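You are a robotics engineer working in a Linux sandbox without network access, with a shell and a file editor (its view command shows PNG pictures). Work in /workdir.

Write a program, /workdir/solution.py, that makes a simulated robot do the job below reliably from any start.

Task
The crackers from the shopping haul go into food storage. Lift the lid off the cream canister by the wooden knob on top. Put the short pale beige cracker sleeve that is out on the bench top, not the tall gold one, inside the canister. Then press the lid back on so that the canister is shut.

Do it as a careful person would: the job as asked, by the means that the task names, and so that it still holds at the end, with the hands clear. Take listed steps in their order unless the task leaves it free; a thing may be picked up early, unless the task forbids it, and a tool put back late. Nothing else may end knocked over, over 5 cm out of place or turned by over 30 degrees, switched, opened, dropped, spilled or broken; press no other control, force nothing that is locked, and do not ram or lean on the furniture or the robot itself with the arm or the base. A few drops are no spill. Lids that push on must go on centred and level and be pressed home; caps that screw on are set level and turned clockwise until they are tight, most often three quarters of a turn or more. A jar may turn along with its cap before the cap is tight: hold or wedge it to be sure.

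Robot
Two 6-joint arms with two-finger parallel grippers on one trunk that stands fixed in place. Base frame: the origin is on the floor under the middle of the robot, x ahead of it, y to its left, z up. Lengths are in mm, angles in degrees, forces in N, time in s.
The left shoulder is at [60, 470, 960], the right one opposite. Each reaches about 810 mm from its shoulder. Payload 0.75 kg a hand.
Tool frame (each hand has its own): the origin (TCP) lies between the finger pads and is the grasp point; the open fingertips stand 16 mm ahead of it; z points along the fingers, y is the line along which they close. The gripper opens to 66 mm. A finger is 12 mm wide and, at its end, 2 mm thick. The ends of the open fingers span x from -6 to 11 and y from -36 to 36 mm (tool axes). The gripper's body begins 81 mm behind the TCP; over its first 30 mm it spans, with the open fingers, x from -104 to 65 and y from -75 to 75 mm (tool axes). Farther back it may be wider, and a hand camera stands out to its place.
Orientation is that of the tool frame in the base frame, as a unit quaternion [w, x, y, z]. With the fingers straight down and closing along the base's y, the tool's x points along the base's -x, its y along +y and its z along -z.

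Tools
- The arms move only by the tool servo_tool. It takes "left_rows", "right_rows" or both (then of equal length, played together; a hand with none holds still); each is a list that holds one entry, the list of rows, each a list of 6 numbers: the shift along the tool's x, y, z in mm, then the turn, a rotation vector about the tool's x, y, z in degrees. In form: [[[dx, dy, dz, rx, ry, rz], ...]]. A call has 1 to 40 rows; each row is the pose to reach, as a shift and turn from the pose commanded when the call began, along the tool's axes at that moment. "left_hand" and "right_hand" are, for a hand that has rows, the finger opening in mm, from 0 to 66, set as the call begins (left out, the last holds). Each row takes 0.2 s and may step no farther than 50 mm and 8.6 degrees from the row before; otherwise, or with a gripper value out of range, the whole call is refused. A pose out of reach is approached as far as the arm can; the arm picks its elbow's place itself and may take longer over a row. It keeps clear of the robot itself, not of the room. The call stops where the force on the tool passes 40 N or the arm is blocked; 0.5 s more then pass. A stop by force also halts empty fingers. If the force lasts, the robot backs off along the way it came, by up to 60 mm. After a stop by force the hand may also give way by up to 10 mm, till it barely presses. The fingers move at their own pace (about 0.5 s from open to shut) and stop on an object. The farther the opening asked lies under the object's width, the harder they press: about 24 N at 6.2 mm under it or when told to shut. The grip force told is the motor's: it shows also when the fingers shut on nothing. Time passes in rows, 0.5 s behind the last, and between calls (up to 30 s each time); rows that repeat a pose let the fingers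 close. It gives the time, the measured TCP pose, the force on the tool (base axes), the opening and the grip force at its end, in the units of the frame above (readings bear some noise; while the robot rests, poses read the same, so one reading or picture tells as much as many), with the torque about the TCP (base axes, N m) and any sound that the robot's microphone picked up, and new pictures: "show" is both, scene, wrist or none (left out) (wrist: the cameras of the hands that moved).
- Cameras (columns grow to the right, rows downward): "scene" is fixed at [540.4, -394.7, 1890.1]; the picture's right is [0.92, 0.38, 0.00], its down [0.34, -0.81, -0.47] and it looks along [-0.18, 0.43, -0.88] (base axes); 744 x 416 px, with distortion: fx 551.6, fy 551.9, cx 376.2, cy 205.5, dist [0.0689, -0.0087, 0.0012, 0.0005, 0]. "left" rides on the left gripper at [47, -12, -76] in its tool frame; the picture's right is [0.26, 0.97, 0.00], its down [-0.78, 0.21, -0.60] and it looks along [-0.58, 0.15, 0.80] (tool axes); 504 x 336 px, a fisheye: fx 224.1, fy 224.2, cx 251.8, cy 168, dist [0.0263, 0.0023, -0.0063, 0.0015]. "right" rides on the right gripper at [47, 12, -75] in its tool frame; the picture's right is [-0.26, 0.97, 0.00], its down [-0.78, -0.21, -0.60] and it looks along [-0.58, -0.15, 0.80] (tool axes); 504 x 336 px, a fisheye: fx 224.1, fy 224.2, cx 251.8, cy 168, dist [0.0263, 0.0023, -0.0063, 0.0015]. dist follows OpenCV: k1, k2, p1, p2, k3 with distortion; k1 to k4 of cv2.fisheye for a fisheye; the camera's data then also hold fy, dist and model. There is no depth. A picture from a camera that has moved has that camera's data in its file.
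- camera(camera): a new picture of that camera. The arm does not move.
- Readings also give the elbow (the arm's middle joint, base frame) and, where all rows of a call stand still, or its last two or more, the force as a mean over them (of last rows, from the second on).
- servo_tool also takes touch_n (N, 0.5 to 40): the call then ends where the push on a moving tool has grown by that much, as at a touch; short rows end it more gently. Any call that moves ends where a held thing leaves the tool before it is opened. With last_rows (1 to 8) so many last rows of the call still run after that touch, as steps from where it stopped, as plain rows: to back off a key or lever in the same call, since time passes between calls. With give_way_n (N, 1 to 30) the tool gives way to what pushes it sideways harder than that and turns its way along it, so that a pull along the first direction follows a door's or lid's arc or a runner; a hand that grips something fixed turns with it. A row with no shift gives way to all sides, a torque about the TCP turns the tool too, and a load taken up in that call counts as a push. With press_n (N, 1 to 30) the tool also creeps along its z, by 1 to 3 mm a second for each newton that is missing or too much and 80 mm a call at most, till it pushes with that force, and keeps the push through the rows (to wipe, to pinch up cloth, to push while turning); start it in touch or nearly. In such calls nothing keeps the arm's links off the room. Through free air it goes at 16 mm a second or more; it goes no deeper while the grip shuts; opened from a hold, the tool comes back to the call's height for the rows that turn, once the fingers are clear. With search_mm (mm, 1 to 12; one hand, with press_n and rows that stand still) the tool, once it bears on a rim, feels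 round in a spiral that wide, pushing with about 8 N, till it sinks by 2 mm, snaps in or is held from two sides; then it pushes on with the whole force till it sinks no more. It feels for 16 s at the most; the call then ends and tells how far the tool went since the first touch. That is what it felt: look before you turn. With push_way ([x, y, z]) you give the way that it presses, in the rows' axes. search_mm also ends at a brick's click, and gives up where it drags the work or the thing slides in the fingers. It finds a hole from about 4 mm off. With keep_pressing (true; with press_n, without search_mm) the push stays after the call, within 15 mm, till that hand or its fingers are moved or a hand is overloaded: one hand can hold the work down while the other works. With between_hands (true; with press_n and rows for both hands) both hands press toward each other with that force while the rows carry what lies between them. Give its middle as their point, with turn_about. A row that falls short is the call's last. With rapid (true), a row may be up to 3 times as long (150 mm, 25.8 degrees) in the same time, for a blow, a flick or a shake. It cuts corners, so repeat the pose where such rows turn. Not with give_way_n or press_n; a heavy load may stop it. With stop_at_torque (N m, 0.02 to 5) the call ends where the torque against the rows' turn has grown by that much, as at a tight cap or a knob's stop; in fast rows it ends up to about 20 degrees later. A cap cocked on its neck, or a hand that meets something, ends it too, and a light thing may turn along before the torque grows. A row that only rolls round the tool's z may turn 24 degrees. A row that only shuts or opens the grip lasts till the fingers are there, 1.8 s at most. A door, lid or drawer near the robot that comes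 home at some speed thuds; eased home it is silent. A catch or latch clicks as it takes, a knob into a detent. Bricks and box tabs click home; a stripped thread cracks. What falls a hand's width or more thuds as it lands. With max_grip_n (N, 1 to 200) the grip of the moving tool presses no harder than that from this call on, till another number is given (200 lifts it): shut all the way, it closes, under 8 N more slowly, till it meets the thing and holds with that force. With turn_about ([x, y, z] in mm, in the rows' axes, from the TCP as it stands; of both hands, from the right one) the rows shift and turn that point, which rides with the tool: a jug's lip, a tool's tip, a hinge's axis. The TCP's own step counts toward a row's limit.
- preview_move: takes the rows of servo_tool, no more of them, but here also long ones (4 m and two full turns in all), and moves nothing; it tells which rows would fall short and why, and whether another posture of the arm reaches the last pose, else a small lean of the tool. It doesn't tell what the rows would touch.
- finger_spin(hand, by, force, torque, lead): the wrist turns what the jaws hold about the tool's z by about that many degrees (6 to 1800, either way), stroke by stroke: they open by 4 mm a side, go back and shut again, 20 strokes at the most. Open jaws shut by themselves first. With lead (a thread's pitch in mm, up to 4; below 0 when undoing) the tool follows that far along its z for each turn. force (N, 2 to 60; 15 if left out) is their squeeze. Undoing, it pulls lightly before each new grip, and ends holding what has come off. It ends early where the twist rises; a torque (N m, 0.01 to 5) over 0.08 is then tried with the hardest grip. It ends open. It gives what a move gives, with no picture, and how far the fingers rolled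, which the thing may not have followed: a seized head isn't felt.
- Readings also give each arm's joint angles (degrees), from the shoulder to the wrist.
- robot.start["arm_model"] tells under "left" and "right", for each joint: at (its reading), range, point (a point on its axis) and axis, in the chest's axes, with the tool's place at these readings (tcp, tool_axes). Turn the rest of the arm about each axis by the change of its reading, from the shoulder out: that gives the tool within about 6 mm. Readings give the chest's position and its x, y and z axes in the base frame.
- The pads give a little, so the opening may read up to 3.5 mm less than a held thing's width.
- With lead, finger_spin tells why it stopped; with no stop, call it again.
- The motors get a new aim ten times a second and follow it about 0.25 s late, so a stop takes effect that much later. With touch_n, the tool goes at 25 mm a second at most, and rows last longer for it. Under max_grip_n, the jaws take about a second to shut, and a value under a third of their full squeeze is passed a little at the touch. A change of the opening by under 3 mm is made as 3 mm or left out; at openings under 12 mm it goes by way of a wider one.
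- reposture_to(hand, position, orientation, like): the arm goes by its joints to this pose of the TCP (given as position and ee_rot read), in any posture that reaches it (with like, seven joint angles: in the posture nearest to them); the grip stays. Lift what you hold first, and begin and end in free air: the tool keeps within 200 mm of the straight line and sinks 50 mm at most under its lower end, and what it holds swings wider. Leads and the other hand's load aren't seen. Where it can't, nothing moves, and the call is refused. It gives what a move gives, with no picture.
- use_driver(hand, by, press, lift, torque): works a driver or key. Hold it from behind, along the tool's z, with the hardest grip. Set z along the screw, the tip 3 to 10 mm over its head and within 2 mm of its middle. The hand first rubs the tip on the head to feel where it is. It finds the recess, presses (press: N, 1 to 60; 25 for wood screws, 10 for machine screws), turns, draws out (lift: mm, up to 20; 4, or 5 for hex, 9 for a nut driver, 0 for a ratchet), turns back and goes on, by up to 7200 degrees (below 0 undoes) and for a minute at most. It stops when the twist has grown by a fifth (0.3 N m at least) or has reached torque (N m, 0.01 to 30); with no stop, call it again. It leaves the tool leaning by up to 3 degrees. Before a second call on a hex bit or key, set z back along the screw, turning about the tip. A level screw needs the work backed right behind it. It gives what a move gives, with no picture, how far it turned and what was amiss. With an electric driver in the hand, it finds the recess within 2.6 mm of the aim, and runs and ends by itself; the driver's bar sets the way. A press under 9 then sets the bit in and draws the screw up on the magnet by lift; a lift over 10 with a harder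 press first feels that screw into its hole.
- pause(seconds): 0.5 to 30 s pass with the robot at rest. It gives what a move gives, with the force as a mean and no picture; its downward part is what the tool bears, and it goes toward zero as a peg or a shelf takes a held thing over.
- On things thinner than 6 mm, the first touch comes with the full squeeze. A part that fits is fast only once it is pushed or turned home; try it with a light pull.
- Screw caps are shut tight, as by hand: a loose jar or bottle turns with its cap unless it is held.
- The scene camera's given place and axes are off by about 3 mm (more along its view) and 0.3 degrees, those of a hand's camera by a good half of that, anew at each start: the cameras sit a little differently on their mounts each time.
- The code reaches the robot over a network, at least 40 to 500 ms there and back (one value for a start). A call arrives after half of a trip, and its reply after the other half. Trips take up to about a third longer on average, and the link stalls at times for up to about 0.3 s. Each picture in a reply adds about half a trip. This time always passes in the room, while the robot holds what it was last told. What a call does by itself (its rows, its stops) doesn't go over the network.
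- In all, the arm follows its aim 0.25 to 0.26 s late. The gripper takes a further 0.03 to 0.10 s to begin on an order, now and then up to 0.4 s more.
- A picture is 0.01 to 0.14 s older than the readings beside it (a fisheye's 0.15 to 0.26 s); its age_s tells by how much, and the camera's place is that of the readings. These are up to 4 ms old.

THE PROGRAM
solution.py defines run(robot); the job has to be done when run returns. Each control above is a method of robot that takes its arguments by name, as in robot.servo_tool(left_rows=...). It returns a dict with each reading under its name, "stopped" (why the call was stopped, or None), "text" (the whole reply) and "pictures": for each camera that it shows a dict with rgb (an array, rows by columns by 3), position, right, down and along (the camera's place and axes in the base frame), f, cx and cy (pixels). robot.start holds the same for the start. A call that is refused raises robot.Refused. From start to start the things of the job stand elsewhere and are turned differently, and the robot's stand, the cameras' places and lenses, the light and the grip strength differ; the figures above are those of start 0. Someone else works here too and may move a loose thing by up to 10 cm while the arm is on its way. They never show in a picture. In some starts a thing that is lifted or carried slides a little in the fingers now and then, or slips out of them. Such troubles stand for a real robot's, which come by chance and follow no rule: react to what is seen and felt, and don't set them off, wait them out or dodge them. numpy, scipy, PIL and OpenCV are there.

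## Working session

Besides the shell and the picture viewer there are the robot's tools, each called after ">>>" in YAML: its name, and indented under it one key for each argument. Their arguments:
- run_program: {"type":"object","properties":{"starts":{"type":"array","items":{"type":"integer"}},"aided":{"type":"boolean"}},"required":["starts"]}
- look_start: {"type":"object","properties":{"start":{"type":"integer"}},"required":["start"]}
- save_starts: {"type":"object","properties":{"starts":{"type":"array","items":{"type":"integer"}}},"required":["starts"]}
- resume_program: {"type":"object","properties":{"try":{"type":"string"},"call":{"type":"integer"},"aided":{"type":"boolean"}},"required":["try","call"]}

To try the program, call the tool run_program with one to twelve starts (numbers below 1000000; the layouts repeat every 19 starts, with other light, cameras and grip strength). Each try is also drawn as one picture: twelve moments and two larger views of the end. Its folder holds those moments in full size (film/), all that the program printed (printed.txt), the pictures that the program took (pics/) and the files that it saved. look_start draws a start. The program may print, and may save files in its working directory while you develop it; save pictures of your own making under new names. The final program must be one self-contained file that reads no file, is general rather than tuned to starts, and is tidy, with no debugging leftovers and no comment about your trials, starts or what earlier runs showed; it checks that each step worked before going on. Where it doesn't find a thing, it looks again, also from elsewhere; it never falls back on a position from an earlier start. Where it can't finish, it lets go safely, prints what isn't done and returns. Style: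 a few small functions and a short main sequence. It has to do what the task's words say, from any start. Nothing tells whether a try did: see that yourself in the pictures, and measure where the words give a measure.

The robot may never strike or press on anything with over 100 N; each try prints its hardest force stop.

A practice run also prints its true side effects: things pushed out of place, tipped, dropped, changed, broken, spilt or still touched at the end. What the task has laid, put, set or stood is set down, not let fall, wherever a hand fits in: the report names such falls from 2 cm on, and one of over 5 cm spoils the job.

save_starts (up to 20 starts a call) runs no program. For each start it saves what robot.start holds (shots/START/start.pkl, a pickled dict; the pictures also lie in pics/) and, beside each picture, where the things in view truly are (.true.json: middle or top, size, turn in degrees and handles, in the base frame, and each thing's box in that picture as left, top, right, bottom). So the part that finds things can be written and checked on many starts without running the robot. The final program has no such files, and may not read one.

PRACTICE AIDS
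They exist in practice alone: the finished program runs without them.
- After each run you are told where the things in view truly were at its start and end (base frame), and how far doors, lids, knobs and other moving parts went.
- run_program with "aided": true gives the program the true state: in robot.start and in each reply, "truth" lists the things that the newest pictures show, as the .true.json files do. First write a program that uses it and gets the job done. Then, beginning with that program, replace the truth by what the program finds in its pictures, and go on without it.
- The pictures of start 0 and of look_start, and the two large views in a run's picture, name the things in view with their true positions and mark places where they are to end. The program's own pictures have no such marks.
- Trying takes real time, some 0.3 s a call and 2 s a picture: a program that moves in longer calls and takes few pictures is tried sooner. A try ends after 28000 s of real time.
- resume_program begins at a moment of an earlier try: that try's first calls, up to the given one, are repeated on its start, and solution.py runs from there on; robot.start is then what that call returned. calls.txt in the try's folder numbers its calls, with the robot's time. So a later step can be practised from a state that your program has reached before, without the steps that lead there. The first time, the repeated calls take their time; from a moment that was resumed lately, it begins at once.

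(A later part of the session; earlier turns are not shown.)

```bash
cd /workdir && sed -n 480,1000p solution.py
```

```text
        return self.held and abs(self.width - (20 if self.held.shape == LID else 44)) < 7

    def view(self):
        """The hand camera's picture. The fingers are what has been dark in all pictures with this opening."""
        view = View(self.robot.camera(camera=self.side)["pictures"][self.side])
        view.eye, view.axes = self.pos + self.twist @ (view.eye - self.pos), view.axes @ self.twist.T
        opening = round(self.width / 22)
        self.blind[opening] = self.blind.get(opening, True) & (view.lab[..., 0] < 36)
        view.clear = 1 - cv2.dilate(self.blind[opening].astype(np.float32), np.ones((7, 7)))
        return view

    def correct(self, twist):
        self.twist, self.rot = twist, twist @ self.twist.T @ self.rot

    def level(self, thing):
        """Takes a thing just seen to stand truly upright, and corrects the hand's orientation by it."""
        self.correct(thing.righting() @ self.twist)
        return thing.turned(thing.righting(), self.pos)


# ---------------------------------------------------------------- planning

def hand_points(opening):
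    """Points all over the fingers, the gripper's body and the wrist, in the tool frame."""
    fingers = [(x * (6 + 0.3 * s), y * (opening / 2 + 3 + 0.42 * s), 16 - s)
               for s in range(0, 97, 8) for x in (-1, 0, 1) for y in (-1, 1)]
    body = product(np.linspace(-104, 65, 9), np.linspace(-75, 75, 7), (-81, -135))
    return np.vstack([fingers, list(body), lathe((50, -170), (50, -220))[::4]])


def in_hand(thing, pos, rot):
    """A thing's pose in the frame of a hand at this pose."""
    return replace(thing, pos=rot.T @ (thing.pos - pos), rot=rot.T @ thing.rot)


def carrying(held, pos, rot):
    """The pose of a hand with this orientation that brings the foot of what it holds to pos."""
    return pos - rot @ held.pos, rot


def margin(arm, poses, obstacles, load=None):
    """How safe a way through hand poses is, in mm: from the obstacles, the bench and the joints' limits."""
    if leeway(arm.inverse(*map(np.array, zip(*poses)))) < 0:
        return -np.inf
    places, rots = map(np.concatenate, zip(*[between(a, b, 6) for a, b in zip(poses[:1] + poses, poses)]))
    points = hand_points(OPEN) @ rots.transpose(0, 2, 1) + places[:, None]
    joints = arm.inverse(places, rots)
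    gaps = [22, 10 + 2 * leeway(joints), 1.5 * (joints[:, 2].min() - 28), points[..., 2].min() - BENCH]
    if load:
        corners = load.place(load.shape.parts[0][0][::4])
        points = np.hstack([points, corners @ rots.transpose(0, 2, 1) + places[:, None]])
    for thing in obstacles:
        beside, over = apart(points, thing.pos) - thing.shape.radius, points[..., 2] - thing.pos[2] - thing.shape.height
        gaps.append(np.maximum(beside, over).min())
    return min(gaps)


@dataclass
class Plan:
    """Which hand takes a thing, how, and where it brings it."""
    arm: Arm
    thing: Thing
    azimuth: float            # the way that the fingers point, seen from above
    lean: float               # their lean from straight down
    depth: float              # the TCP under the thing's top
    goal: np.ndarray = None
    swing: float = 0.0        # how far the thing is turned on the way
    tip: float = 0.0          # further lean of the raised hand, which eases the reach
    margin: float = 0.0

    def merit(self):
        return self.margin - 0.02 * (self.lean - 27) ** 2 - 0.05 * (abs(self.swing) + self.tip)

    def grip(self, thing=None, lift=0):
        """The hand's pose on or over the thing, square to its faces if it has any."""
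        thing, azimuth = thing or self.thing, self.azimuth
        pos = thing.pos + UP * (thing.shape.height - self.depth + lift)
        if thing.shape == SLEEVE:
            azimuth += (bearing(thing.rot[:, 0]) - azimuth + 45) % 90 - 45
        else:
            pos -= hand_rot(azimuth, self.lean) @ KNOB_IN_HAND
        return pos, hand_rot(azimuth, self.lean + self.tip * (lift > 20))

    def lookout(self, thing=None):
        """The pose from which the hand first looks at the thing."""
        pos, rot = self.grip(thing, 45)
        return at_height(pos - 125 * rot[:, 2], HIGH), rot

    def rate(self, route, obstacles):
        """Rates the way to the thing and on along route(plan, held)."""
        self.margin = margin(self.arm, [self.lookout(), self.grip(lift=45), self.grip()], obstacles)
        if self.margin > 0:
            held = in_hand(self.thing, *self.grip())
            self.margin = min(self.margin, margin(self.arm, [self.grip()] + route(self, held), obstacles, held))
        return self


def best(plans):
    return max((plan for plan in plans if plan and plan.margin > 3), key=Plan.merit, default=None)


def lid_grips(arms, lid):
    for arm, offset, lean in product(arms, (0, 22, -22, 40, -40), (32, 40, 47)):
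        yield Plan(arm, lid, bearing(lid.pos - arm.shoulder) + offset, lean, 5.2)


def sleeve_grips(arms, sleeve, depth):
    for arm, face, lean in product(arms, range(0, 360, 90), (20, 30, 37, 44, 52, 60)):
        azimuth = bearing(sleeve.rot[:, 0]) + face
        if heading(azimuth) @ heading(bearing(sleeve.pos - arm.shoulder)) > 0.2:
            yield Plan(arm, sleeve, azimuth, lean, depth)


def shifting_route(plan, held):
    """Up, across to just over the goal, turning by the plan's swing."""
    start, rot = plan.thing.pos, plan.grip()[1]
    z = max(start[2], plan.goal[2]) + (42 if held.shape == LID else 20)
    turned = turn(UP * plan.swing) @ rot
    return [carrying(held, at_height(start, z), rot), carrying(held, at_height(plan.goal, z), turned),
            carrying(held, plan.goal + UP * 16, turned)]


def stowing_route(plan, held):
    """Up, tipped, and over the canister's mouth."""
    start, tipped = plan.thing.pos, plan.grip(lift=45)[1]
    over = plan.goal + UP * (RIM + 23 + 0.4 * plan.tip)
    return [carrying(held, pos, tipped) for pos in (start + UP * 50, at_height(start, over[2]), over)]


def stowing_plan(arms, sleeve, canister, obstacles):
    """The best way to take the sleeve from where it stands into the canister, if there is one."""
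    plans = []
    for grip, tip in product(sleeve_grips(arms, sleeve, 11), (0, 12, 22)):
        plan = replace(grip, goal=canister.pos, tip=tip).rate(stowing_route, obstacles + [canister])
        if plan.margin > 0:
            inside = [replace(sleeve, pos=canister.pos + UP * z) for z in (70, 10)]
            way_in = [plan.lookout(inside[0]), *map(plan.grip, inside)]
            plan.margin = min(plan.margin, margin(plan.arm, way_in, obstacles))
            plans.append(plan)
    return best(plans)


# ---------------------------------------------------------------- the job

class Job:
    """What is known about the bench, and the steps of the work. A step returns True once it is seen to be done."""

    def __init__(self, robot):
        self.robot = robot
        self.arms = [Arm(robot, "left"), Arm(robot, "right")]
        self.things, self.views, self.row = {}, [], None
        self.sighted, self.missed = [], []      # what close looks have found, or not, since the last survey
        self.relayed = False                    # the sleeve was moved to a handier place
        self.offered = False                    # it was brought over the canister
        self.shut = False                       # the lid was heard to snap home

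    def others(self, *shapes):
        """The things on the bench other than these."""
        return [thing for shape, thing in self.things.items() if shape not in shapes and thing.shape is not STOWED]

    @staticmethod
    def post(arm, aside=380):
        """A pose at the arm's own side from which its camera overlooks the bench."""
        side = np.sign(arm.shoulder[1])
        return np.array([290, side * aside, HIGH + 60]), hand_rot(-side * 15, 55)

    def park(self):
        for arm in self.arms:
            if np.linalg.norm(arm.pos - self.post(arm)[0]) > 25:
                arm.travel(*self.post(arm))
        return True

    def scene(self):
        return View(self.robot.camera(camera="scene")["pictures"]["scene"])

    def look_around(self):
        """Views from the fixed camera, then from the hands' cameras, from ever nearer the middle."""
        self.park()
        yield self.scene()
        for aside, arm in product((380, 220, 60), self.arms):
            arm.travel(*self.post(arm, aside))
            view = arm.view()
            self.park()
            yield view

    def survey(self, *wanted):
        """Looks, from more and more places, till the tall sleeve is found and the wanted things are sure."""
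        looks, self.views = [self.sighted], []
        for view in self.look_around():
            self.views.append(view)
            looks.append([thing for thing in recognise(view) if self.offered or thing.shape is not STOWED])
            found = sort_out(looks, self.things.values(), self.missed)
            sure = {shape for shape, thing in found.items() if thing.score > 1 or shape is TALL}
            if len(self.views) >= 3 and sure >= {TALL, *wanted}:
                break
        self.sighted, self.missed = [], []
        self.things.update(found)
        for shape in wanted:
            if shape not in found:
                raise Setback(f"the {shape.name} was not found")
        return [found[shape] for shape in wanted]

    def free_spots(self, radius, near):
        """Places in the row that the things stood in, the plainest and nearest to near first."""
        self.row = self.row or np.mean([thing.pos[0] for thing in self.things.values()])
        xs, ys = self.row + np.linspace(-1, 1, 8) * (105 - radius), near[1] + np.arange(-200, 201, 20)
        spots = np.array(list(product(xs, ys, [BENCH])))
        spots = spots[apart(spots, self.things[CANISTER].pos) > radius + 85]
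        untidy = np.min([clutter(view, spots, radius) for view in self.views], axis=0)
        return spots[np.argsort(apart(spots, near) + 8 * untidy)]

    def track(self, arm, thing, half=0, tilt=0.3):
        """Finds a thing again with the hand's camera, within half of where it was, and levels the hand by it."""
        view = arm.view()
        nearby = [guesses(view, thing.shape, thing.pos + UP * rise, half + 15, 4) for rise in (0, 15, -15)]
        fits = [fit(view, guess, 8, tilt) for guess in sum(nearby, [thing])]
        fits = [found for found in fits if convincing(view, found) and abs(found.pos[2] - thing.pos[2]) < 35]
        if not fits:
            if half:
                self.missed.append(thing)
            raise Setback(f"the {thing.shape.name} is not where it was")
        return arm.level(max(fits, key=Thing.merit))

    def gauge(self, plan, height):
        """Measures the canister from where the hand will hold its load, this high over the canister's foot."""
        arm, canister = plan.arm, self.things[CANISTER]
        arm.travel(*plan.lookout(replace(plan.thing, pos=canister.pos + UP * height)))
        canister = self.track(arm, canister, 120, 4)
        for above in (15, 0):
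            arm.settle(*plan.grip(replace(plan.thing, pos=canister.pos + UP * (height + above))))
            canister = self.track(arm, canister)
        arm.rise(HIGH)
        return canister.pos, arm.twist

    def check_canister(self):
        """The fixed camera must not see the canister in another place than at the last survey."""
        then, now = (max(find(view, CANISTER, self.things[CANISTER].pos, 120), key=Thing.merit, default=None)
                     for view in (self.views[0], self.scene()))
        if then and now and min(then.score, now.score) > 0.8 and apart(then.pos, now.pos) > 4:
            raise Setback("the canister has moved")

    def check_hold(self, arm):
        """Checks that the thing is still in the fingers, and measures how it sits there."""
        if not arm.holds():
            raise Setback(f"the {arm.held.shape.name} is not in the fingers")
        view = arm.view()
        expected = replace(arm.held, pos=arm.pos + arm.rot @ arm.held.pos, rot=arm.rot @ arm.held.rot)
        poses = [expected, replace(expected, pos=expected.pos - UP * 10)]
        if expected.shape == LID:      # it can tip about its knob
            knob = expected.place(KNOB.mean(0))
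            poses += [expected.turned(turn(arm.rot[:, 1] * angle), knob) for angle in (12, -12, 24, -24)]
        else:                          # its top is in full view, and it hardly tips between the flat pads
            view.clear[:] = 1
        thing = max((fit(view, pose, 8, 4 if pose.shape == LID else 0.3) for pose in poses), key=Thing.merit)
        if thing.score < 0.7:
            raise Setback(f"the {thing.shape.name} does not sit in the fingers as it should")
        arm.held = in_hand(thing, arm.pos, arm.rot)
        return thing

    def spot(self, plan):
        """Looks at the thing from above it. If it has moved far, the plan no longer holds."""
        plan.arm.travel(*plan.lookout())
        tilt, leniency = (0.3, 45) if plan.thing.shape is LID else (4, 32)
        thing = self.track(plan.arm, plan.thing, 120, tilt)
        turned = np.linalg.norm(rotvec(plan.grip(thing)[1] @ plan.grip()[1].T))
        if apart(thing.pos, plan.thing.pos) > leniency or turned > 15:
            self.sighted = [replace(thing, pos=at_height(thing.pos, plan.thing.pos[2]), score=2)]
            raise Setback(f"the {thing.shape.name} has moved")
        return thing

    def pick(self, plan):
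        """Goes to the thing by sight, step by step, and grips it."""
        arm, thing = plan.arm, self.spot(plan)
        for lift in (45, 45, 8, 8):
            if np.linalg.norm(arm.pos - plan.grip(thing, lift)[0]) > 2 + lift / 15:
                arm.settle(*plan.grip(thing, lift))
                thing = self.track(arm, thing, 0, 3 if thing.shape == LID else 0.3)
        arm.line(*plan.grip(thing), step=3, touching=True)
        if np.linalg.norm(arm.pos - plan.grip(thing)[0]) > 7:
            raise Setback(f"the fingers did not get round the {thing.shape.name}")
        arm.trail = [(arm.pos, arm.rot)]
        arm.fingers(0)
        plan.thing = replace(thing, shape=LID if thing.shape == LID else STOWED)
        arm.held = in_hand(plan.thing, arm.pos, arm.rot)
        arm.blind.pop(round(arm.width / 22), None)
        self.check_hold(arm)

    def carry(self, arm, *poses):
        """Moves the loaded hand through poses, and keeps its trail for the way back."""
        for pos, rot in poses:
            arm.trail.append((arm.pos, arm.rot))
            arm.line(pos, rot, step=min(15, 2 + np.linalg.norm(pos - arm.pos) / 8))
            if not arm.holds():
                raise Setback(f"the {arm.held.shape.name} slipped out of the fingers")
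            if np.linalg.norm(arm.pos - pos) > 12:
                raise Setback(f"something is in the way of the {arm.held.shape.name}")

    def let_go(self, arm):
        """Frees the thing without dragging it, and opens fully once above it."""
        arm.held = None
        if arm.width < OPEN - 3:
            arm.fingers(min(arm.width + 10, OPEN))
            arm.rise(arm.pos[2] + 45)
            arm.fingers(OPEN)

    def shift(self, plan):
        """Takes a thing and sets it down on the bench at the plan's goal."""
        arm, shift = plan.arm, plan.goal - plan.thing.pos
        self.pick(plan)
        plan.goal = plan.thing.pos + shift
        self.carry(arm, *shifting_route(plan, arm.held))
        self.check_hold(arm)
        arm.line(*carrying(arm.held, plan.goal - UP * 5, arm.rot), step=3, touching=True)
        self.let_go(arm)
        shape = LID if plan.thing.shape == LID else SLEEVE
        self.things[shape] = Thing(shape, plan.goal)

    def back_off(self):
        """After a setback: what is still held goes back where it was taken, and the hands go clear."""
        for arm in self.arms:
            while arm.holds() and arm.trail:
                arm.line(*arm.trail.pop(), step=8, touching=True)
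            self.let_go(arm)
            arm.rise(HIGH)

    def put_aside(self, lid):
        """Lifts the lid off by its knob and sets it on a free spot."""
        nearest = min(self.arms, key=lambda arm: apart(arm.shoulder, lid.pos))
        aside = lid.pos + 185 * np.sign(nearest.shoulder[1]) * heading(90)
        plan = best(replace(grip, goal=spot).rate(shifting_route, self.others(LID, CANISTER))
                    for spot in self.free_spots(LID.radius, aside)[:30:3] for grip in lid_grips([nearest], lid))
        if not plan:
            raise Setback("there is no way to put the lid aside")
        self.shift(plan)

    def take_lid_off(self):
        lid, _ = self.survey(LID, CANISTER)
        if lid.shape is not SEATED_LID:
            return True
        self.put_aside(lid)

    def relay_plan(self, sleeve, canister):
        """A move of the sleeve over the bench to where a hand can take it on into the canister."""
        obstacles, options = self.others(SLEEVE, CANISTER), []
        taker = min(self.arms, key=lambda arm: apart(arm.shoulder, canister.pos))
        near = canister.pos + 140 * unit(sleeve.pos - canister.pos) + 70 * unit(taker.shoulder - canister.pos)
        for spot, swing in product(self.free_spots(SLEEVE.radius, near)[:30], range(-45, 45, 15)):
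            onward = stowing_plan([taker], Thing(SLEEVE, spot, turn(UP * swing) @ sleeve.rot), canister, obstacles)
            if onward:
                options.append((onward.merit(), spot, swing))
        plans = []
        for merit, spot, swing in sorted(options, key=lambda option: -option[0])[:25]:
            plan = best(replace(grip, goal=spot, swing=swing).rate(shifting_route, obstacles + [canister])
                        for grip in sleeve_grips(self.arms, sleeve, 20))
            if plan:
                plans.append((merit + plan.merit(), plan))
        return max(plans, key=lambda pair: pair[0], default=(0, None))[1]

    def lower_in(self, arm, plan):
        """Rights the sleeve on its way into the mouth, and lowers it till it stands or the fingers are at the rim."""
        self.check_hold(arm)
        rot = plan.grip()[1]
        over, half_in = stowing_route(plan, arm.held)[2], carrying(arm.held, plan.goal + UP * 70, rot)
        self.carry(arm, *zip(*between(over, half_in, 2)))
        self.check_hold(arm)
        pos, _ = carrying(arm.held, plan.goal + 10 * heading(plan.azimuth), rot)
        fingers_at_rim = plan.goal[2] + RIM - 31 + 0.6 * plan.lean
        arm.line(at_height(pos, max(pos[2], fingers_at_rim)), rot, step=5, touching=True)

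    def stow(self, plan):
        """Takes the sleeve and stands it in the canister."""
        arm = plan.arm
        plan.goal, twist = self.gauge(plan, 70)
        self.pick(plan)
        self.carry(arm, *stowing_route(plan, arm.held)[:2])
        arm.correct(twist)
        self.check_canister()
        self.check_hold(arm)
        self.offered = True
        self.carry(arm, stowing_route(plan, arm.held)[2])
        self.lower_in(arm, plan)
        self.let_go(arm)

    def put_sleeve_in(self):
        canister, sleeve = self.survey(CANISTER, SLEEVE)
        if sleeve.shape is STOWED:
            return True
        direct = stowing_plan(self.arms, sleeve, canister, self.others(SLEEVE, CANISTER))
        relay = None if direct and (direct.merit() > 12 or self.relayed) else self.relay_plan(sleeve, canister)
        if relay:
            self.relayed = True
            self.shift(relay)
        elif direct:
            self.stow(direct)
        else:
            raise Setback("there is no way to bring the sleeve to the canister")

    def seat(self, arm, goal):
        """Lowers the level lid over the rim, and presses it if it has gone over all round."""
        for _ in range(3):
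            rot = self.check_hold(arm).righting() @ arm.rot
            pos, _ = carrying(arm.held, goal, rot)
            arm.line(pos + UP * 28, rot, step=4)
            arm.settle(pos + UP * 20, rot, within=0.8, tries=5)
            arm.sounds.clear()
            arm.line(pos + UP * 3, rot, step=2, touching=True)
            lid = self.check_hold(arm)
            caught = lid.place(lathe((53, 0)))[:, 2].max() > goal[2] + 11.5
            for push in (5, 10, 14, 18):
                if not caught and "snap" not in arm.sounds:
                    arm.line(pos - UP * push, rot, step=2, touching=True)
            if "snap" in arm.sounds:
                return
            slant = at_height(lid.rot[:, 2], 0) + 1e-9
            goal = goal - 0.6 * unit(slant) - 20 * slant      # it tips up on the side where it catches
            arm.line(pos + UP * 36, rot, step=3, touching=True)
        raise Setback("the lid did not snap home")

    def fit_lid(self, lid, canister):
        """Takes the lid by its knob and presses it on the canister."""
        plan = best(replace(grip, goal=canister.pos + UP * SEATED).rate(shifting_route, self.others(LID, CANISTER))
                    for grip in lid_grips(self.arms, lid))
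        if not plan:
            raise Setback("there is no way to bring the lid to the canister")
        arm = plan.arm
        foot, twist = self.gauge(plan, SEATED + 25)
        plan.goal = foot + UP * SEATED + SAG * heading(plan.azimuth)
        self.pick(plan)
        self.carry(arm, shifting_route(plan, arm.held)[0])
        arm.correct(twist)
        self.check_canister()
        level = self.check_hold(arm).righting() @ arm.rot
        self.carry(arm, carrying(arm.held, plan.goal + UP * 42, level))
        arm.trail.append((arm.pos, arm.rot))
        self.seat(arm, plan.goal)
        self.let_go(arm)
        self.shut = arm.sounds[-1] == "snap"

    def press_lid_on(self):
        lid, canister = self.survey(LID, CANISTER)
        if lid.shape is not SEATED_LID:
            self.fit_lid(lid, canister)
        elif not self.shut:
            self.put_aside(lid)
        else:
            return True


def persist(job, step, rounds=8):
    """Repeats a step till it reports its work done. Returns None then, else the last trouble."""
    trouble = "it could not be confirmed"
    for _ in range(rounds):
        try:
            job.back_off()
            if step():
                return None
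        except (Setback, job.robot.Refused) as setback:
            trouble = str(setback)
            print("Starting over:", trouble)
    return trouble


def run(robot):
    job = Job(robot)
    steps = [("taking the lid off", job.take_lid_off),
             ("putting the sleeve in", job.put_sleeve_in),
             ("pressing the lid on", job.press_lid_on)]
    for number, (name, step) in enumerate(steps):
        trouble = persist(job, step)
        if trouble:
            print("Not done:", ", ".join(name for name, _ in steps[number:]), "-", trouble)
            break
    persist(job, job.park)
```

>>> run_program:
  starts: [105,106,107,108,109,110,111,112,113,114,115,116]

```text
start 105: the program ran to its end; ended at 407 s after 162 calls; force stops 0; side effects: none; picture: runs/030_start105/film.png
truly, at the start (base frame, mm): canister middle [401.0, -145.0, 927.0], turned -90.0 degrees; chicken cracker sleeve middle [381.0, 55.0, 920.0], turned -90.0 degrees; lid middle [401.0, -145.0, 1003.0], turned -90.0 degrees; butter cracker sleeve middle [391.0, 225.0, 959.0], turned -90.0 degrees; flap middle [578.0, 657.0, 1072.0], turned to -0.0 degrees (shut 0.0, open 170.0); butter cracker box middle [578.0, 657.0, 966.0], turned 84.0 degrees; flap middle [668.0, 627.0, 1050.0], turned to -0.0 degrees (shut 0.0, open 170.0); bench scale tare button middle [564.0, -305.0, 879.0], slid to -0.0 (shut 0.0, open 2.0); clip middle [612.0, -365.0, 928.0], turned to 0.0 degrees (shut 0.0, open 100.0); cash drawer middle [417.0, 420.0, 749.0], slid to 0.0 (shut 0.0, open 270.0)
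truly, at the end (base frame, mm): canister middle [401.0, -147.0, 927.0], turned -91.0 degrees; butter cracker sleeve middle [391.0, 225.0, 959.0], turned -90.0 degrees; lid middle [401.0, -147.0, 1003.0], turned -91.0 degrees; flap middle [578.0, 657.0, 1072.0], turned to -0.0 degrees (shut 0.0, open 170.0); clip middle [612.0, -365.0, 928.0], turned to 0.0 degrees (shut 0.0, open 100.0); bench scale tare button middle [564.0, -305.0, 879.0], slid to -0.0 (shut 0.0, open 2.0); large food tub lid middle [620.0, -510.0, 936.0], turned -87.0 degrees
truly, parts that move: flap turns from 0 (shut) to 170 (open) degrees: -0 at the start, -0 to -0 on the way, -0 at the end; flap turns from 0 (shut) to 170 (open) degrees: -0 at the start, -0 to -0 on the way, -0 at the end; bench scale tare button slides from 0 (shut) to 2 (open) mm: -0 at the start, -0 to -0 on the way, -0 at the end; clip turns from 0 (shut) to 100 (open) degrees: 0 at the start, 0 to 0 on the way, 0 at the end; cash drawer slides from 0 (shut) to 270 (open) mm: 0 at the start, 0 to 0 on the way, 0 at the end; flap turns from 0 (shut) to 170 (open) degrees: -0 at the start, -0 to -0 on the way, -0 at the end; ink pad lid turns from 0 (shut) to 180 (open) degrees: -0 at the start, -0 to -0 on the way, -0 at the end; right bench cupboard door turns from 0 (shut) to 108 (open) degrees: 0 at the start, 0 to 0 on the way, 0 at the end

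start 106: the program ran to its end; ended at 552 s after 229 calls; force stops 0; side effects: none; picture: runs/030_start106/film.png
truly, at the start (base frame, mm): canister middle [401.0, -145.0, 927.0], turned -90.0 degrees; chicken cracker sleeve middle [381.0, 55.0, 920.0], turned -90.0 degrees; lid middle [401.0, -145.0, 1003.0], turned -90.0 degrees; butter cracker sleeve middle [391.0, 225.0, 959.0], turned -90.0 degrees; flap middle [578.0, 657.0, 1072.0], turned to -0.0 degrees (shut 0.0, open 170.0); butter cracker box middle [578.0, 657.0, 966.0], turned 84.0 degrees; flap middle [668.0, 627.0, 1050.0], turned to -0.0 degrees (shut 0.0, open 170.0); bench scale tare button middle [564.0, -305.0, 879.0], slid to -0.0 (shut 0.0, open 2.0); clip middle [612.0, -365.0, 928.0], turned to 0.0 degrees (shut 0.0, open 100.0); cash drawer middle [417.0, 420.0, 749.0], slid to 0.0 (shut 0.0, open 270.0)
truly, at the end (base frame, mm): canister middle [399.0, -143.0, 927.0], turned -90.0 degrees; butter cracker sleeve middle [391.0, 225.0, 959.0], turned -90.0 degrees; lid middle [399.0, -143.0, 1003.0], turned -85.0 degrees; flap middle [578.0, 657.0, 1072.0], turned to -0.0 degrees (shut 0.0, open 170.0); clip middle [612.0, -365.0, 928.0], turned to 0.0 degrees (shut 0.0, open 100.0); bench scale tare button middle [564.0, -305.0, 879.0], slid to -0.0 (shut 0.0, open 2.0); large food tub lid middle [620.0, -510.0, 936.0], turned -87.0 degrees
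truly, parts that move: flap turns from 0 (shut) to 170 (open) degrees: -0 at the start, -0 to -0 on the way, -0 at the end; flap turns from 0 (shut) to 170 (open) degrees: -0 at the start, -0 to -0 on the way, -0 at the end; bench scale tare button slides from 0 (shut) to 2 (open) mm: -0 at the start, -0 to -0 on the way, -0 at the end; clip turns from 0 (shut) to 100 (open) degrees: 0 at the start, 0 to 0 on the way, 0 at the end; cash drawer slides from 0 (shut) to 270 (open) mm: 0 at the start, 0 to 0 on the way, 0 at the end; flap turns from 0 (shut) to 170 (open) degrees: -0 at the start, -0 to -0 on the way, -0 at the end; ink pad lid turns from 0 (shut) to 180 (open) degrees: -0 at the start, -0 to -0 on the way, -0 at the end; right bench cupboard door turns from 0 (shut) to 108 (open) degrees: 0 at the start, 0 to 0 on the way, 0 at the end
Starting over: the right arm was stopped in row 13 (right hand): the held thing left the tool; the commanded pose is now the measured one
Starting over: the right arm was stopped in row 8 (right hand): the held thing left the tool; the commanded pose is now the measured one

start 107: the program ran to its end; ended at 410 s after 164 calls; force stops 0; side effects: none; picture: runs/030_start107/film.png
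truly, at the start (base frame, mm): canister middle [401.0, -95.0, 927.0], turned -90.0 degrees; chicken cracker sleeve middle [381.0, 105.0, 920.0], turned -90.0 degrees; lid middle [401.0, -95.0, 1003.0], turned -90.0 degrees; butter cracker sleeve middle [391.0, 275.0, 959.0], turned -90.0 degrees; flap middle [578.0, 707.0, 1072.0], turned to -0.0 degrees (shut 0.0, open 170.0); bench scale tare button middle [564.0, -255.0, 879.0], slid to -0.0 (shut 0.0, open 2.0); clip middle [612.0, -315.0, 928.0], turned to 0.0 degrees (shut 0.0, open 100.0); butter cracker box middle [578.0, 707.0, 966.0], turned 84.0 degrees; flap middle [668.0, 677.0, 1050.0], turned to -0.0 degrees (shut 0.0, open 170.0); cash drawer middle [417.0, 470.0, 749.0], slid to 0.0 (shut 0.0, open 270.0)
truly, at the end (base frame, mm): canister middle [403.0, -91.0, 927.0], turned -90.0 degrees; butter cracker sleeve middle [391.0, 275.0, 959.0], turned -90.0 degrees; lid middle [403.0, -91.0, 1003.0], turned -92.0 degrees; clip middle [612.0, -315.0, 928.0], turned to 0.0 degrees (shut 0.0, open 100.0); large food tub lid middle [620.0, -460.0, 936.0], turned -87.0 degrees; bench scale tare button middle [564.0, -255.0, 879.0], slid to -0.0 (shut 0.0, open 2.0); flap middle [578.0, 707.0, 1072.0], turned to -0.0 degrees (shut 0.0, open 170.0)
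truly, parts that move: flap turns from 0 (shut) to 170 (open) degrees: -0 at the start, -0 to -0 on the way, -0 at the end; bench scale tare button slides from 0 (shut) to 2 (open) mm: -0 at the start, -0 to -0 on the way, -0 at the end; clip turns from 0 (shut) to 100 (open) degrees: 0 at the start, 0 to 0 on the way, 0 at the end; flap turns from 0 (shut) to 170 (open) degrees: -0 at the start, -0 to -0 on the way, -0 at the end; cash drawer slides from 0 (shut) to 270 (open) mm: 0 at the start, 0 to 0 on the way, 0 at the end; flap turns from 0 (shut) to 170 (open) degrees: -0 at the start, -0 to -0 on the way, -0 at the end; ink pad lid turns from 0 (shut) to 180 (open) degrees: -0 at the start, -0 to -0 on the way, -0 at the end; print key slides from 0 (shut) to 3 (open) mm: -0 at the start, -0 to -0 on the way, -0 at the end

start 108: the program ran to its end; ended at 477 s after 167 calls; force stops 0; side effects: none; picture: runs/030_start108/film.png
truly, at the start (base frame, mm): canister middle [501.0, -45.0, 927.0], turned -90.0 degrees; chicken cracker sleeve middle [481.0, 155.0, 920.0], turned -90.0 degrees; lid middle [501.0, -45.0, 1003.0], turned -90.0 degrees; butter cracker sleeve middle [491.0, 325.0, 959.0], turned -90.0 degrees
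truly, at the end (base frame, mm): canister middle [496.0, -40.0, 927.0], turned -90.0 degrees; butter cracker sleeve middle [491.0, 325.0, 959.0], turned -90.0 degrees; lid middle [496.0, -40.0, 1003.0], turned -92.0 degrees
truly, parts that move: clip turns from 0 (shut) to 100 (open) degrees: 0 at the start, 0 to 0 on the way, 0 at the end; bench scale tare button slides from 0 (shut) to 2 (open) mm: -0 at the start, -0 to -0 on the way, -0 at the end; ink pad lid turns from 0 (shut) to 180 (open) degrees: -0 at the start, -0 to -0 on the way, -0 at the end; right bench cupboard door turns from 0 (shut) to 108 (open) degrees: 0 at the start, 0 to 0 on the way, 0 at the end; cash key slides from 0 (shut) to 3 (open) mm: -0 at the start, -0 to -0 on the way, -0 at the end; total key slides from 0 (shut) to 3 (open) mm: -0 at the start, -0 to -0 on the way, -0 at the end; no sale key slides from 0 (shut) to 3 (open) mm: -0 at the start, -0 to -0 on the way, -0 at the end; clear key slides from 0 (shut) to 3 (open) mm: -0 at the start, -0 to -0 on the way, -0 at the end

start 109: the program ran to its end; ended at 446 s after 169 calls; force stops 0; side effects: none; picture: runs/030_start109/film.png
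truly, at the start (base frame, mm): canister middle [451.0, -95.0, 927.0], turned -90.0 degrees; chicken cracker sleeve middle [431.0, 105.0, 920.0], turned -90.0 degrees; lid middle [451.0, -95.0, 1003.0], turned -90.0 degrees; butter cracker sleeve middle [441.0, 275.0, 959.0], turned -90.0 degrees
truly, at the end (base frame, mm): canister middle [447.0, -90.0, 927.0], turned -91.0 degrees; butter cracker sleeve middle [441.0, 275.0, 959.0], turned -90.0 degrees; lid middle [447.0, -90.0, 1003.0], turned -90.0 degrees
truly, parts that move: bench scale tare button slides from 0 (shut) to 2 (open) mm: -0 at the start, -0 to -0 on the way, -0 at the end; clip turns from 0 (shut) to 100 (open) degrees: 0 at the start, 0 to 0 on the way, 0 at the end; ink pad lid turns from 0 (shut) to 180 (open) degrees: -0 at the start, -0 to -0 on the way, -0 at the end; right bench cupboard door turns from 0 (shut) to 108 (open) degrees: 0 at the start, 0 to 0 on the way, 0 at the end; cash key slides from 0 (shut) to 3 (open) mm: -0 at the start, -0 to -0 on the way, -0 at the end; total key slides from 0 (shut) to 3 (open) mm: -0 at the start, -0 to -0 on the way, -0 at the end; no sale key slides from 0 (shut) to 3 (open) mm: -0 at the start, -0 to -0 on the way, -0 at the end; print key slides from 0 (shut) to 3 (open) mm: -0 at the start, -0 to -0 on the way, -0 at the end

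start 110: the program ran to its end; ended at 466 s after 181 calls; force stops 0; side effects: none; picture: runs/030_start110/film.png
truly, at the start (base frame, mm): canister middle [551.0, -95.0, 927.0], turned -90.0 degrees; chicken cracker sleeve middle [531.0, 105.0, 920.0], turned -90.0 degrees; lid middle [551.0, -95.0, 1003.0], turned -90.0 degrees; butter cracker sleeve middle [541.0, 275.0, 959.0], turned -90.0 degrees
truly, at the end (base frame, mm): canister middle [552.0, -92.0, 927.0], turned -92.0 degrees; butter cracker sleeve middle [541.0, 275.0, 959.0], turned -90.0 degrees; lid middle [552.0, -92.0, 1003.0], turned -92.0 degrees
truly, parts that move: bench scale tare button slides from 0 (shut) to 2 (open) mm: -0 at the start, -0 to -0 on the way, -0 at the end; clip turns from 0 (shut) to 100 (open) degrees: 0 at the start, 0 to 0 on the way, 0 at the end; ink pad lid turns from 0 (shut) to 180 (open) degrees: -0 at the start, -0 to -0 on the way, -0 at the end; right bench cupboard door turns from 0 (shut) to 108 (open) degrees: 0 at the start, 0 to 0 on the way, 0 at the end; cash key slides from 0 (shut) to 3 (open) mm: -0 at the start, -0 to -0 on the way, -0 at the end; total key slides from 0 (shut) to 3 (open) mm: -0 at the start, -0 to -0 on the way, -0 at the end; no sale key slides from 0 (shut) to 3 (open) mm: -0 at the start, -0 to -0 on the way, -0 at the end; clear key slides from 0 (shut) to 3 (open) mm: -0 at the start, -0 to -0 on the way, -0 at the end

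start 111: the program ran to its end; ended at 420 s after 157 calls; force stops 0; side effects: none; picture: runs/030_start111/film.png
truly, at the start (base frame, mm): canister middle [401.0, -95.0, 927.0], turned -90.0 degrees; chicken cracker sleeve middle [381.0, 105.0, 920.0], turned -90.0 degrees; lid middle [401.0, -95.0, 1003.0], turned -90.0 degrees; butter cracker sleeve middle [391.0, 275.0, 959.0], turned -90.0 degrees; ink pad lid middle [583.0, 125.0, 876.0], turned to -0.0 degrees (shut 0.0, open 180.0); bench scale tare button middle [564.0, -255.0, 879.0], slid to -0.0 (shut 0.0, open 2.0); ink pad middle [584.0, 125.0, 865.0], turned -90.0 degrees
truly, at the end (base frame, mm): canister middle [399.0, -89.0, 927.0], turned -91.0 degrees; butter cracker sleeve middle [391.0, 275.0, 959.0], turned -90.0 degrees; lid middle [399.0, -89.0, 1003.0], turned -90.0 degrees; large food tub lid middle [620.0, -460.0, 936.0], turned -87.0 degrees; clip middle [612.0, -315.0, 928.0], turned to 0.0 degrees (shut 0.0, open 100.0); bench scale tare button middle [564.0, -255.0, 879.0], slid to -0.0 (shut 0.0, open 2.0); flap middle [578.0, 706.0, 1072.0], turned to -0.0 degrees (shut 0.0, open 170.0)
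truly, parts that move: ink pad lid turns from 0 (shut) to 180 (open) degrees: -0 at the start, -0 to -0 on the way, -0 at the end; bench scale tare button slides from 0 (shut) to 2 (open) mm: -0 at the start, -0 to -0 on the way, -0 at the end; clip turns from 0 (shut) to 100 (open) degrees: 0 at the start, 0 to 0 on the way, 0 at the end; flap turns from 0 (shut) to 170 (open) degrees: -0 at the start, -0 to -0 on the way, -0 at the end; cash key slides from 0 (shut) to 3 (open) mm: -0 at the start, -0 to -0 on the way, -0 at the end; total key slides from 0 (shut) to 3 (open) mm: -0 at the start, -0 to -0 on the way, -0 at the end; no sale key slides from 0 (shut) to 3 (open) mm: -0 at the start, -0 to -0 on the way, -0 at the end; print key slides from 0 (shut) to 3 (open) mm: -0 at the start, -0 to -0 on the way, -0 at the end

start 112: the program ran to its end; ended at 468 s after 169 calls; force stops 0; side effects: none; picture: runs/030_start112/film.png
truly, at the start (base frame, mm): canister middle [551.0, -95.0, 927.0], turned -90.0 degrees; chicken cracker sleeve middle [531.0, 105.0, 920.0], turned -90.0 degrees; lid middle [551.0, -95.0, 1003.0], turned -90.0 degrees; butter cracker sleeve middle [541.0, 275.0, 959.0], turned -90.0 degrees
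truly, at the end (base frame, mm): canister middle [551.0, -95.0, 927.0], turned -90.0 degrees; butter cracker sleeve middle [541.0, 275.0, 959.0], turned -90.0 degrees; lid middle [551.0, -95.0, 1003.0], turned -91.0 degrees
truly, parts that move: bench scale tare button slides from 0 (shut) to 2 (open) mm: -0 at the start, -0 to -0 on the way, -0 at the end; clip turns from 0 (shut) to 100 (open) degrees: 0 at the start, 0 to 0 on the way, 0 at the end; ink pad lid turns from 0 (shut) to 180 (open) degrees: -0 at the start, -0 to -0 on the way, -0 at the end; print key slides from 0 (shut) to 3 (open) mm: -0 at the start, -0 to -0 on the way, -0 at the end; right bench cupboard door turns from 0 (shut) to 108 (open) degrees: 0 at the start, 0 to 0 on the way, 0 at the end; cash key slides from 0 (shut) to 3 (open) mm: -0 at the start, -0 to -0 on the way, -0 at the end; total key slides from 0 (shut) to 3 (open) mm: -0 at the start, -0 to -0 on the way, -0 at the end; no sale key slides from 0 (shut) to 3 (open) mm: -0 at the start, -0 to -0 on the way, -0 at the end

start 113: the program ran to its end; ended at 432 s after 177 calls; force stops 0; side effects: none; picture: runs/030_start113/film.png
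truly, at the start (base frame, mm): canister middle [401.0, -45.0, 927.0], turned -90.0 degrees; chicken cracker sleeve middle [381.0, 155.0, 920.0], turned -90.0 degrees; lid middle [401.0, -45.0, 1003.0], turned -90.0 degrees; butter cracker sleeve middle [391.0, 325.0, 959.0], turned -90.0 degrees; large food tub lid middle [620.0, -410.0, 936.0], turned -87.0 degrees; large food tub middle [620.0, -410.0, 899.0], turned -87.0 degrees; clip middle [612.0, -265.0, 928.0], turned to 0.0 degrees (shut 0.0, open 100.0); ink pad lid middle [583.0, 175.0, 876.0], turned to -0.0 degrees (shut 0.0, open 180.0)
truly, at the end (base frame, mm): canister middle [400.0, -45.0, 927.0], turned -95.0 degrees; butter cracker sleeve middle [391.0, 325.0, 959.0], turned -90.0 degrees; lid middle [400.0, -45.0, 1003.0], turned -94.0 degrees; large food tub lid middle [620.0, -410.0, 936.0], turned -87.0 degrees; clip middle [612.0, -265.0, 928.0], turned to 0.0 degrees (shut 0.0, open 100.0); coin middle [570.0, 290.0, 861.0], turned 60.0 degrees
truly, parts that move: clip turns from 0 (shut) to 100 (open) degrees: 0 at the start, 0 to 0 on the way, 0 at the end; ink pad lid turns from 0 (shut) to 180 (open) degrees: -0 at the start, -0 to -0 on the way, -0 at the end; bench scale tare button slides from 0 (shut) to 2 (open) mm: -0 at the start, -0 to -0 on the way, -0 at the end; print key slides from 0 (shut) to 3 (open) mm: -0 at the start, -0 to -0 on the way, -0 at the end; right bench cupboard door turns from 0 (shut) to 108 (open) degrees: 0 at the start, 0 to 0 on the way, 0 at the end; cash key slides from 0 (shut) to 3 (open) mm: -0 at the start, -0 to -0 on the way, -0 at the end; total key slides from 0 (shut) to 3 (open) mm: -0 at the start, -0 to -0 on the way, -0 at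 the end; no sale key slides from 0 (shut) to 3 (open) mm: -0 at the start, -0 to -0 on the way, -0 at the end

start 114: the program ran to its end; ended at 437 s after 165 calls; force stops 0; side effects: none; picture: runs/030_start114/film.png
truly, at the start (base frame, mm): canister middle [501.0, -45.0, 927.0], turned -90.0 degrees; chicken cracker sleeve middle [481.0, 155.0, 920.0], turned -90.0 degrees; butter cracker sleeve middle [491.0, 325.0, 959.0], turned -90.0 degrees
truly, at the end (base frame, mm): canister middle [502.0, -44.0, 927.0], turned -90.0 degrees; butter cracker sleeve middle [491.0, 325.0, 959.0], turned -90.0 degrees; lid middle [502.0, -44.0, 1003.0], turned -91.0 degrees
truly, parts that move: clip turns from 0 (shut) to 100 (open) degrees: 0 at the start, 0 to 0 on the way, 0 at the end; bench scale tare button slides from 0 (shut) to 2 (open) mm: -0 at the start, -0 to -0 on the way, -0 at the end; ink pad lid turns from 0 (shut) to 180 (open) degrees: -0 at the start, -0 to -0 on the way, -0 at the end; print key slides from 0 (shut) to 3 (open) mm: -0 at the start, -0 to -0 on the way, -0 at the end; right bench cupboard door turns from 0 (shut) to 108 (open) degrees: 0 at the start, 0 to 0 on the way, 0 at the end; cash key slides from 0 (shut) to 3 (open) mm: -0 at the start, -0 to -0 on the way, -0 at the end; total key slides from 0 (shut) to 3 (open) mm: -0 at the start, -0 to -0 on the way, -0 at the end; no sale key slides from 0 (shut) to 3 (open) mm: -0 at the start, -0 to -0 on the way, -0 at the end

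start 115: the program ran to its end; ended at 554 s after 207 calls; force stops 0; side effects: none; picture: runs/030_start115/film.png
truly, at the start (base frame, mm): canister middle [401.0, -45.0, 927.0], turned -90.0 degrees; chicken cracker sleeve middle [381.0, 155.0, 920.0], turned -90.0 degrees; lid middle [401.0, -45.0, 1003.0], turned -90.0 degrees; butter cracker sleeve middle [391.0, 325.0, 959.0], turned -90.0 degrees; ink pad lid middle [583.0, 175.0, 876.0], turned to -0.0 degrees (shut 0.0, open 180.0); bench scale tare button middle [564.0, -205.0, 879.0], slid to -0.0 (shut 0.0, open 2.0); ink pad middle [584.0, 175.0, 865.0], turned -90.0 degrees
truly, at the end (base frame, mm): canister middle [403.0, -49.0, 927.0], turned -90.0 degrees; butter cracker sleeve middle [391.0, 325.0, 959.0], turned -90.0 degrees; lid middle [403.0, -49.0, 1003.0], turned -92.0 degrees; large food tub lid middle [620.0, -410.0, 936.0], turned -87.0 degrees; clip middle [612.0, -265.0, 928.0], turned to 0.0 degrees (shut 0.0, open 100.0); coin middle [570.0, 290.0, 861.0], turned 60.0 degrees; large food tub middle [620.0, -410.0, 899.0], turned -87.0 degrees
truly, parts that move: ink pad lid turns from 0 (shut) to 180 (open) degrees: -0 at the start, -0 to -0 on the way, -0 at the end; bench scale tare button slides from 0 (shut) to 2 (open) mm: -0 at the start, -0 to -0 on the way, -0 at the end; clip turns from 0 (shut) to 100 (open) degrees: 0 at the start, 0 to 0 on the way, 0 at the end; print key slides from 0 (shut) to 3 (open) mm: -0 at the start, -0 to -0 on the way, -0 at the end; right bench cupboard door turns from 0 (shut) to 108 (open) degrees: 0 at the start, 0 to 0 on the way, 0 at the end; cash key slides from 0 (shut) to 3 (open) mm: -0 at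 the start, -0 to -0 on the way, -0 at the end; total key slides from 0 (shut) to 3 (open) mm: -0 at the start, -0 to -0 on the way, -0 at the end; no sale key slides from 0 (shut) to 3 (open) mm: -0 at the start, -0 to -0 on the way, -0 at the end

start 116: the program ran to its end; ended at 474 s after 178 calls; force stops 0; side effects: none; picture: runs/030_start116/film.png
truly, at the start (base frame, mm): canister middle [501.0, -45.0, 927.0], turned -90.0 degrees; chicken cracker sleeve middle [481.0, 155.0, 920.0], turned -90.0 degrees; butter cracker sleeve middle [491.0, 325.0, 959.0], turned -90.0 degrees; lid middle [501.0, -45.0, 1003.0], turned -90.0 degrees
truly, at the end (base frame, mm): canister middle [502.0, -44.0, 927.0], turned -90.0 degrees; butter cracker sleeve middle [491.0, 325.0, 959.0], turned -90.0 degrees; lid middle [502.0, -44.0, 1003.0], turned -88.0 degrees
truly, parts that move: clip turns from 0 (shut) to 100 (open) degrees: 0 at the start, 0 to 0 on the way, 0 at the end; bench scale tare button slides from 0 (shut) to 2 (open) mm: -0 at the start, -0 to -0 on the way, -0 at the end; ink pad lid turns from 0 (shut) to 180 (open) degrees: -0 at the start, -0 to -0 on the way, -0 at the end; print key slides from 0 (shut) to 3 (open) mm: -0 at the start, -0 to -0 on the way, -0 at the end; right bench cupboard door turns from 0 (shut) to 108 (open) degrees: 0 at the start, 0 to 0 on the way, 0 at the end; cash key slides from 0 (shut) to 3 (open) mm: -0 at the start, -0 to -0 on the way, -0 at the end; total key slides from 0 (shut) to 3 (open) mm: -0 at the start, -0 to -0 on the way, -0 at the end; no sale key slides from 0 (shut) to 3 (open) mm: -0 at the start, -0 to -0 on the way, -0 at the end
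```

```bash
cd /workdir && cat verify.py && python verify.py 030
```

```text
import sys,glob,json,cv2,numpy as np
from vis import sheet
from job import View
LAY={**dict.fromkeys((0,2,7,9,13),(501,-45)),**dict.fromkeys((1,18),(401,-45)),**dict.fromkeys((3,15,17),(551,-95)),**dict.fromkeys((4,12,16),(401,-95)),**dict.fromkeys((5,8,14),(451,-95)),**dict.fromkeys((6,10,11),(401,-145))}
ims=[]
for d in sorted(glob.glob('runs/%s_*'%sys.argv[1]),key=lambda d:int(d.split('start')[1])):
    n=int(d.split('start')[1]);P=sorted(glob.glob(d+'/pics/*scene.png'));row=[]
    for f in P[-2:]:
        im=cv2.imread(f);j=json.load(open(f[:-4]+'.json'));j['rgb']=im[:,:,::-1];j.setdefault('model','pinhole')
        c=View(j).project(np.array([*LAY[n%19],960.])+[0,70,0]).astype(int);h=95
        row.append(cv2.copyMakeBorder(im,h,h,h,h,0)[c[1]:c[1]+2*h,c[0]+15:c[0]+2*h-15])
    im=np.hstack(row);cv2.putText(im,str(n),(2,14),0,.5,(0,0,255),2);ims.append(im)
sheet(ims,4,'view/a.png')
```

View /workdir/view/a.png

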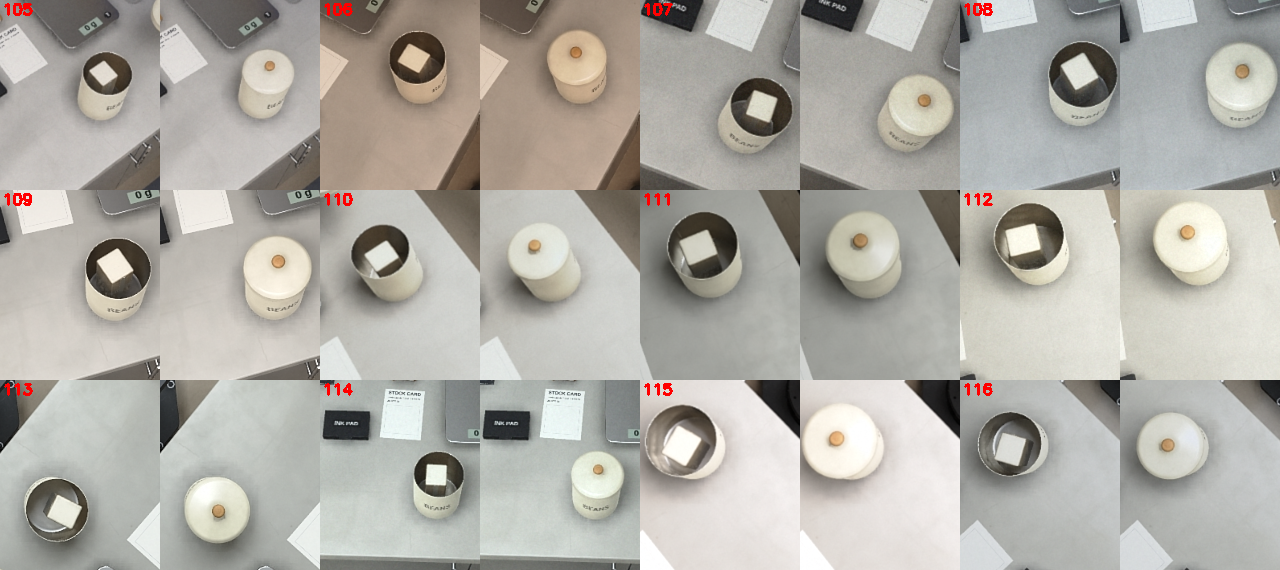

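```bash
cd /workdir && cat runs/030_start106/printed.txt | tail -5; grep -n -i -B3 -A3 "left the tool" runs/030_start106/calls.txt | cut -c1-260; ls runs/030_start106; ls runs/030_start106/pics | wc -l; head -5 runs/030_start106/calls.txt | cut -c1-250
```

```text
Starting over: the right arm was stopped in row 13 (right hand): the held thing left the tool; the commanded pose is now the measured one
Starting over: the right arm was stopped in row 8 (right hand): the held thing left the tool; the commanded pose is now the measured one
calls.txt
film
film.png
pics
printed.txt
solution.py
166
1 8.6 s servo_tool
2 13.1 s servo_tool
3 21.7 s servo_tool
4 28.8 s servo_tool
5 28.9 s camera
```

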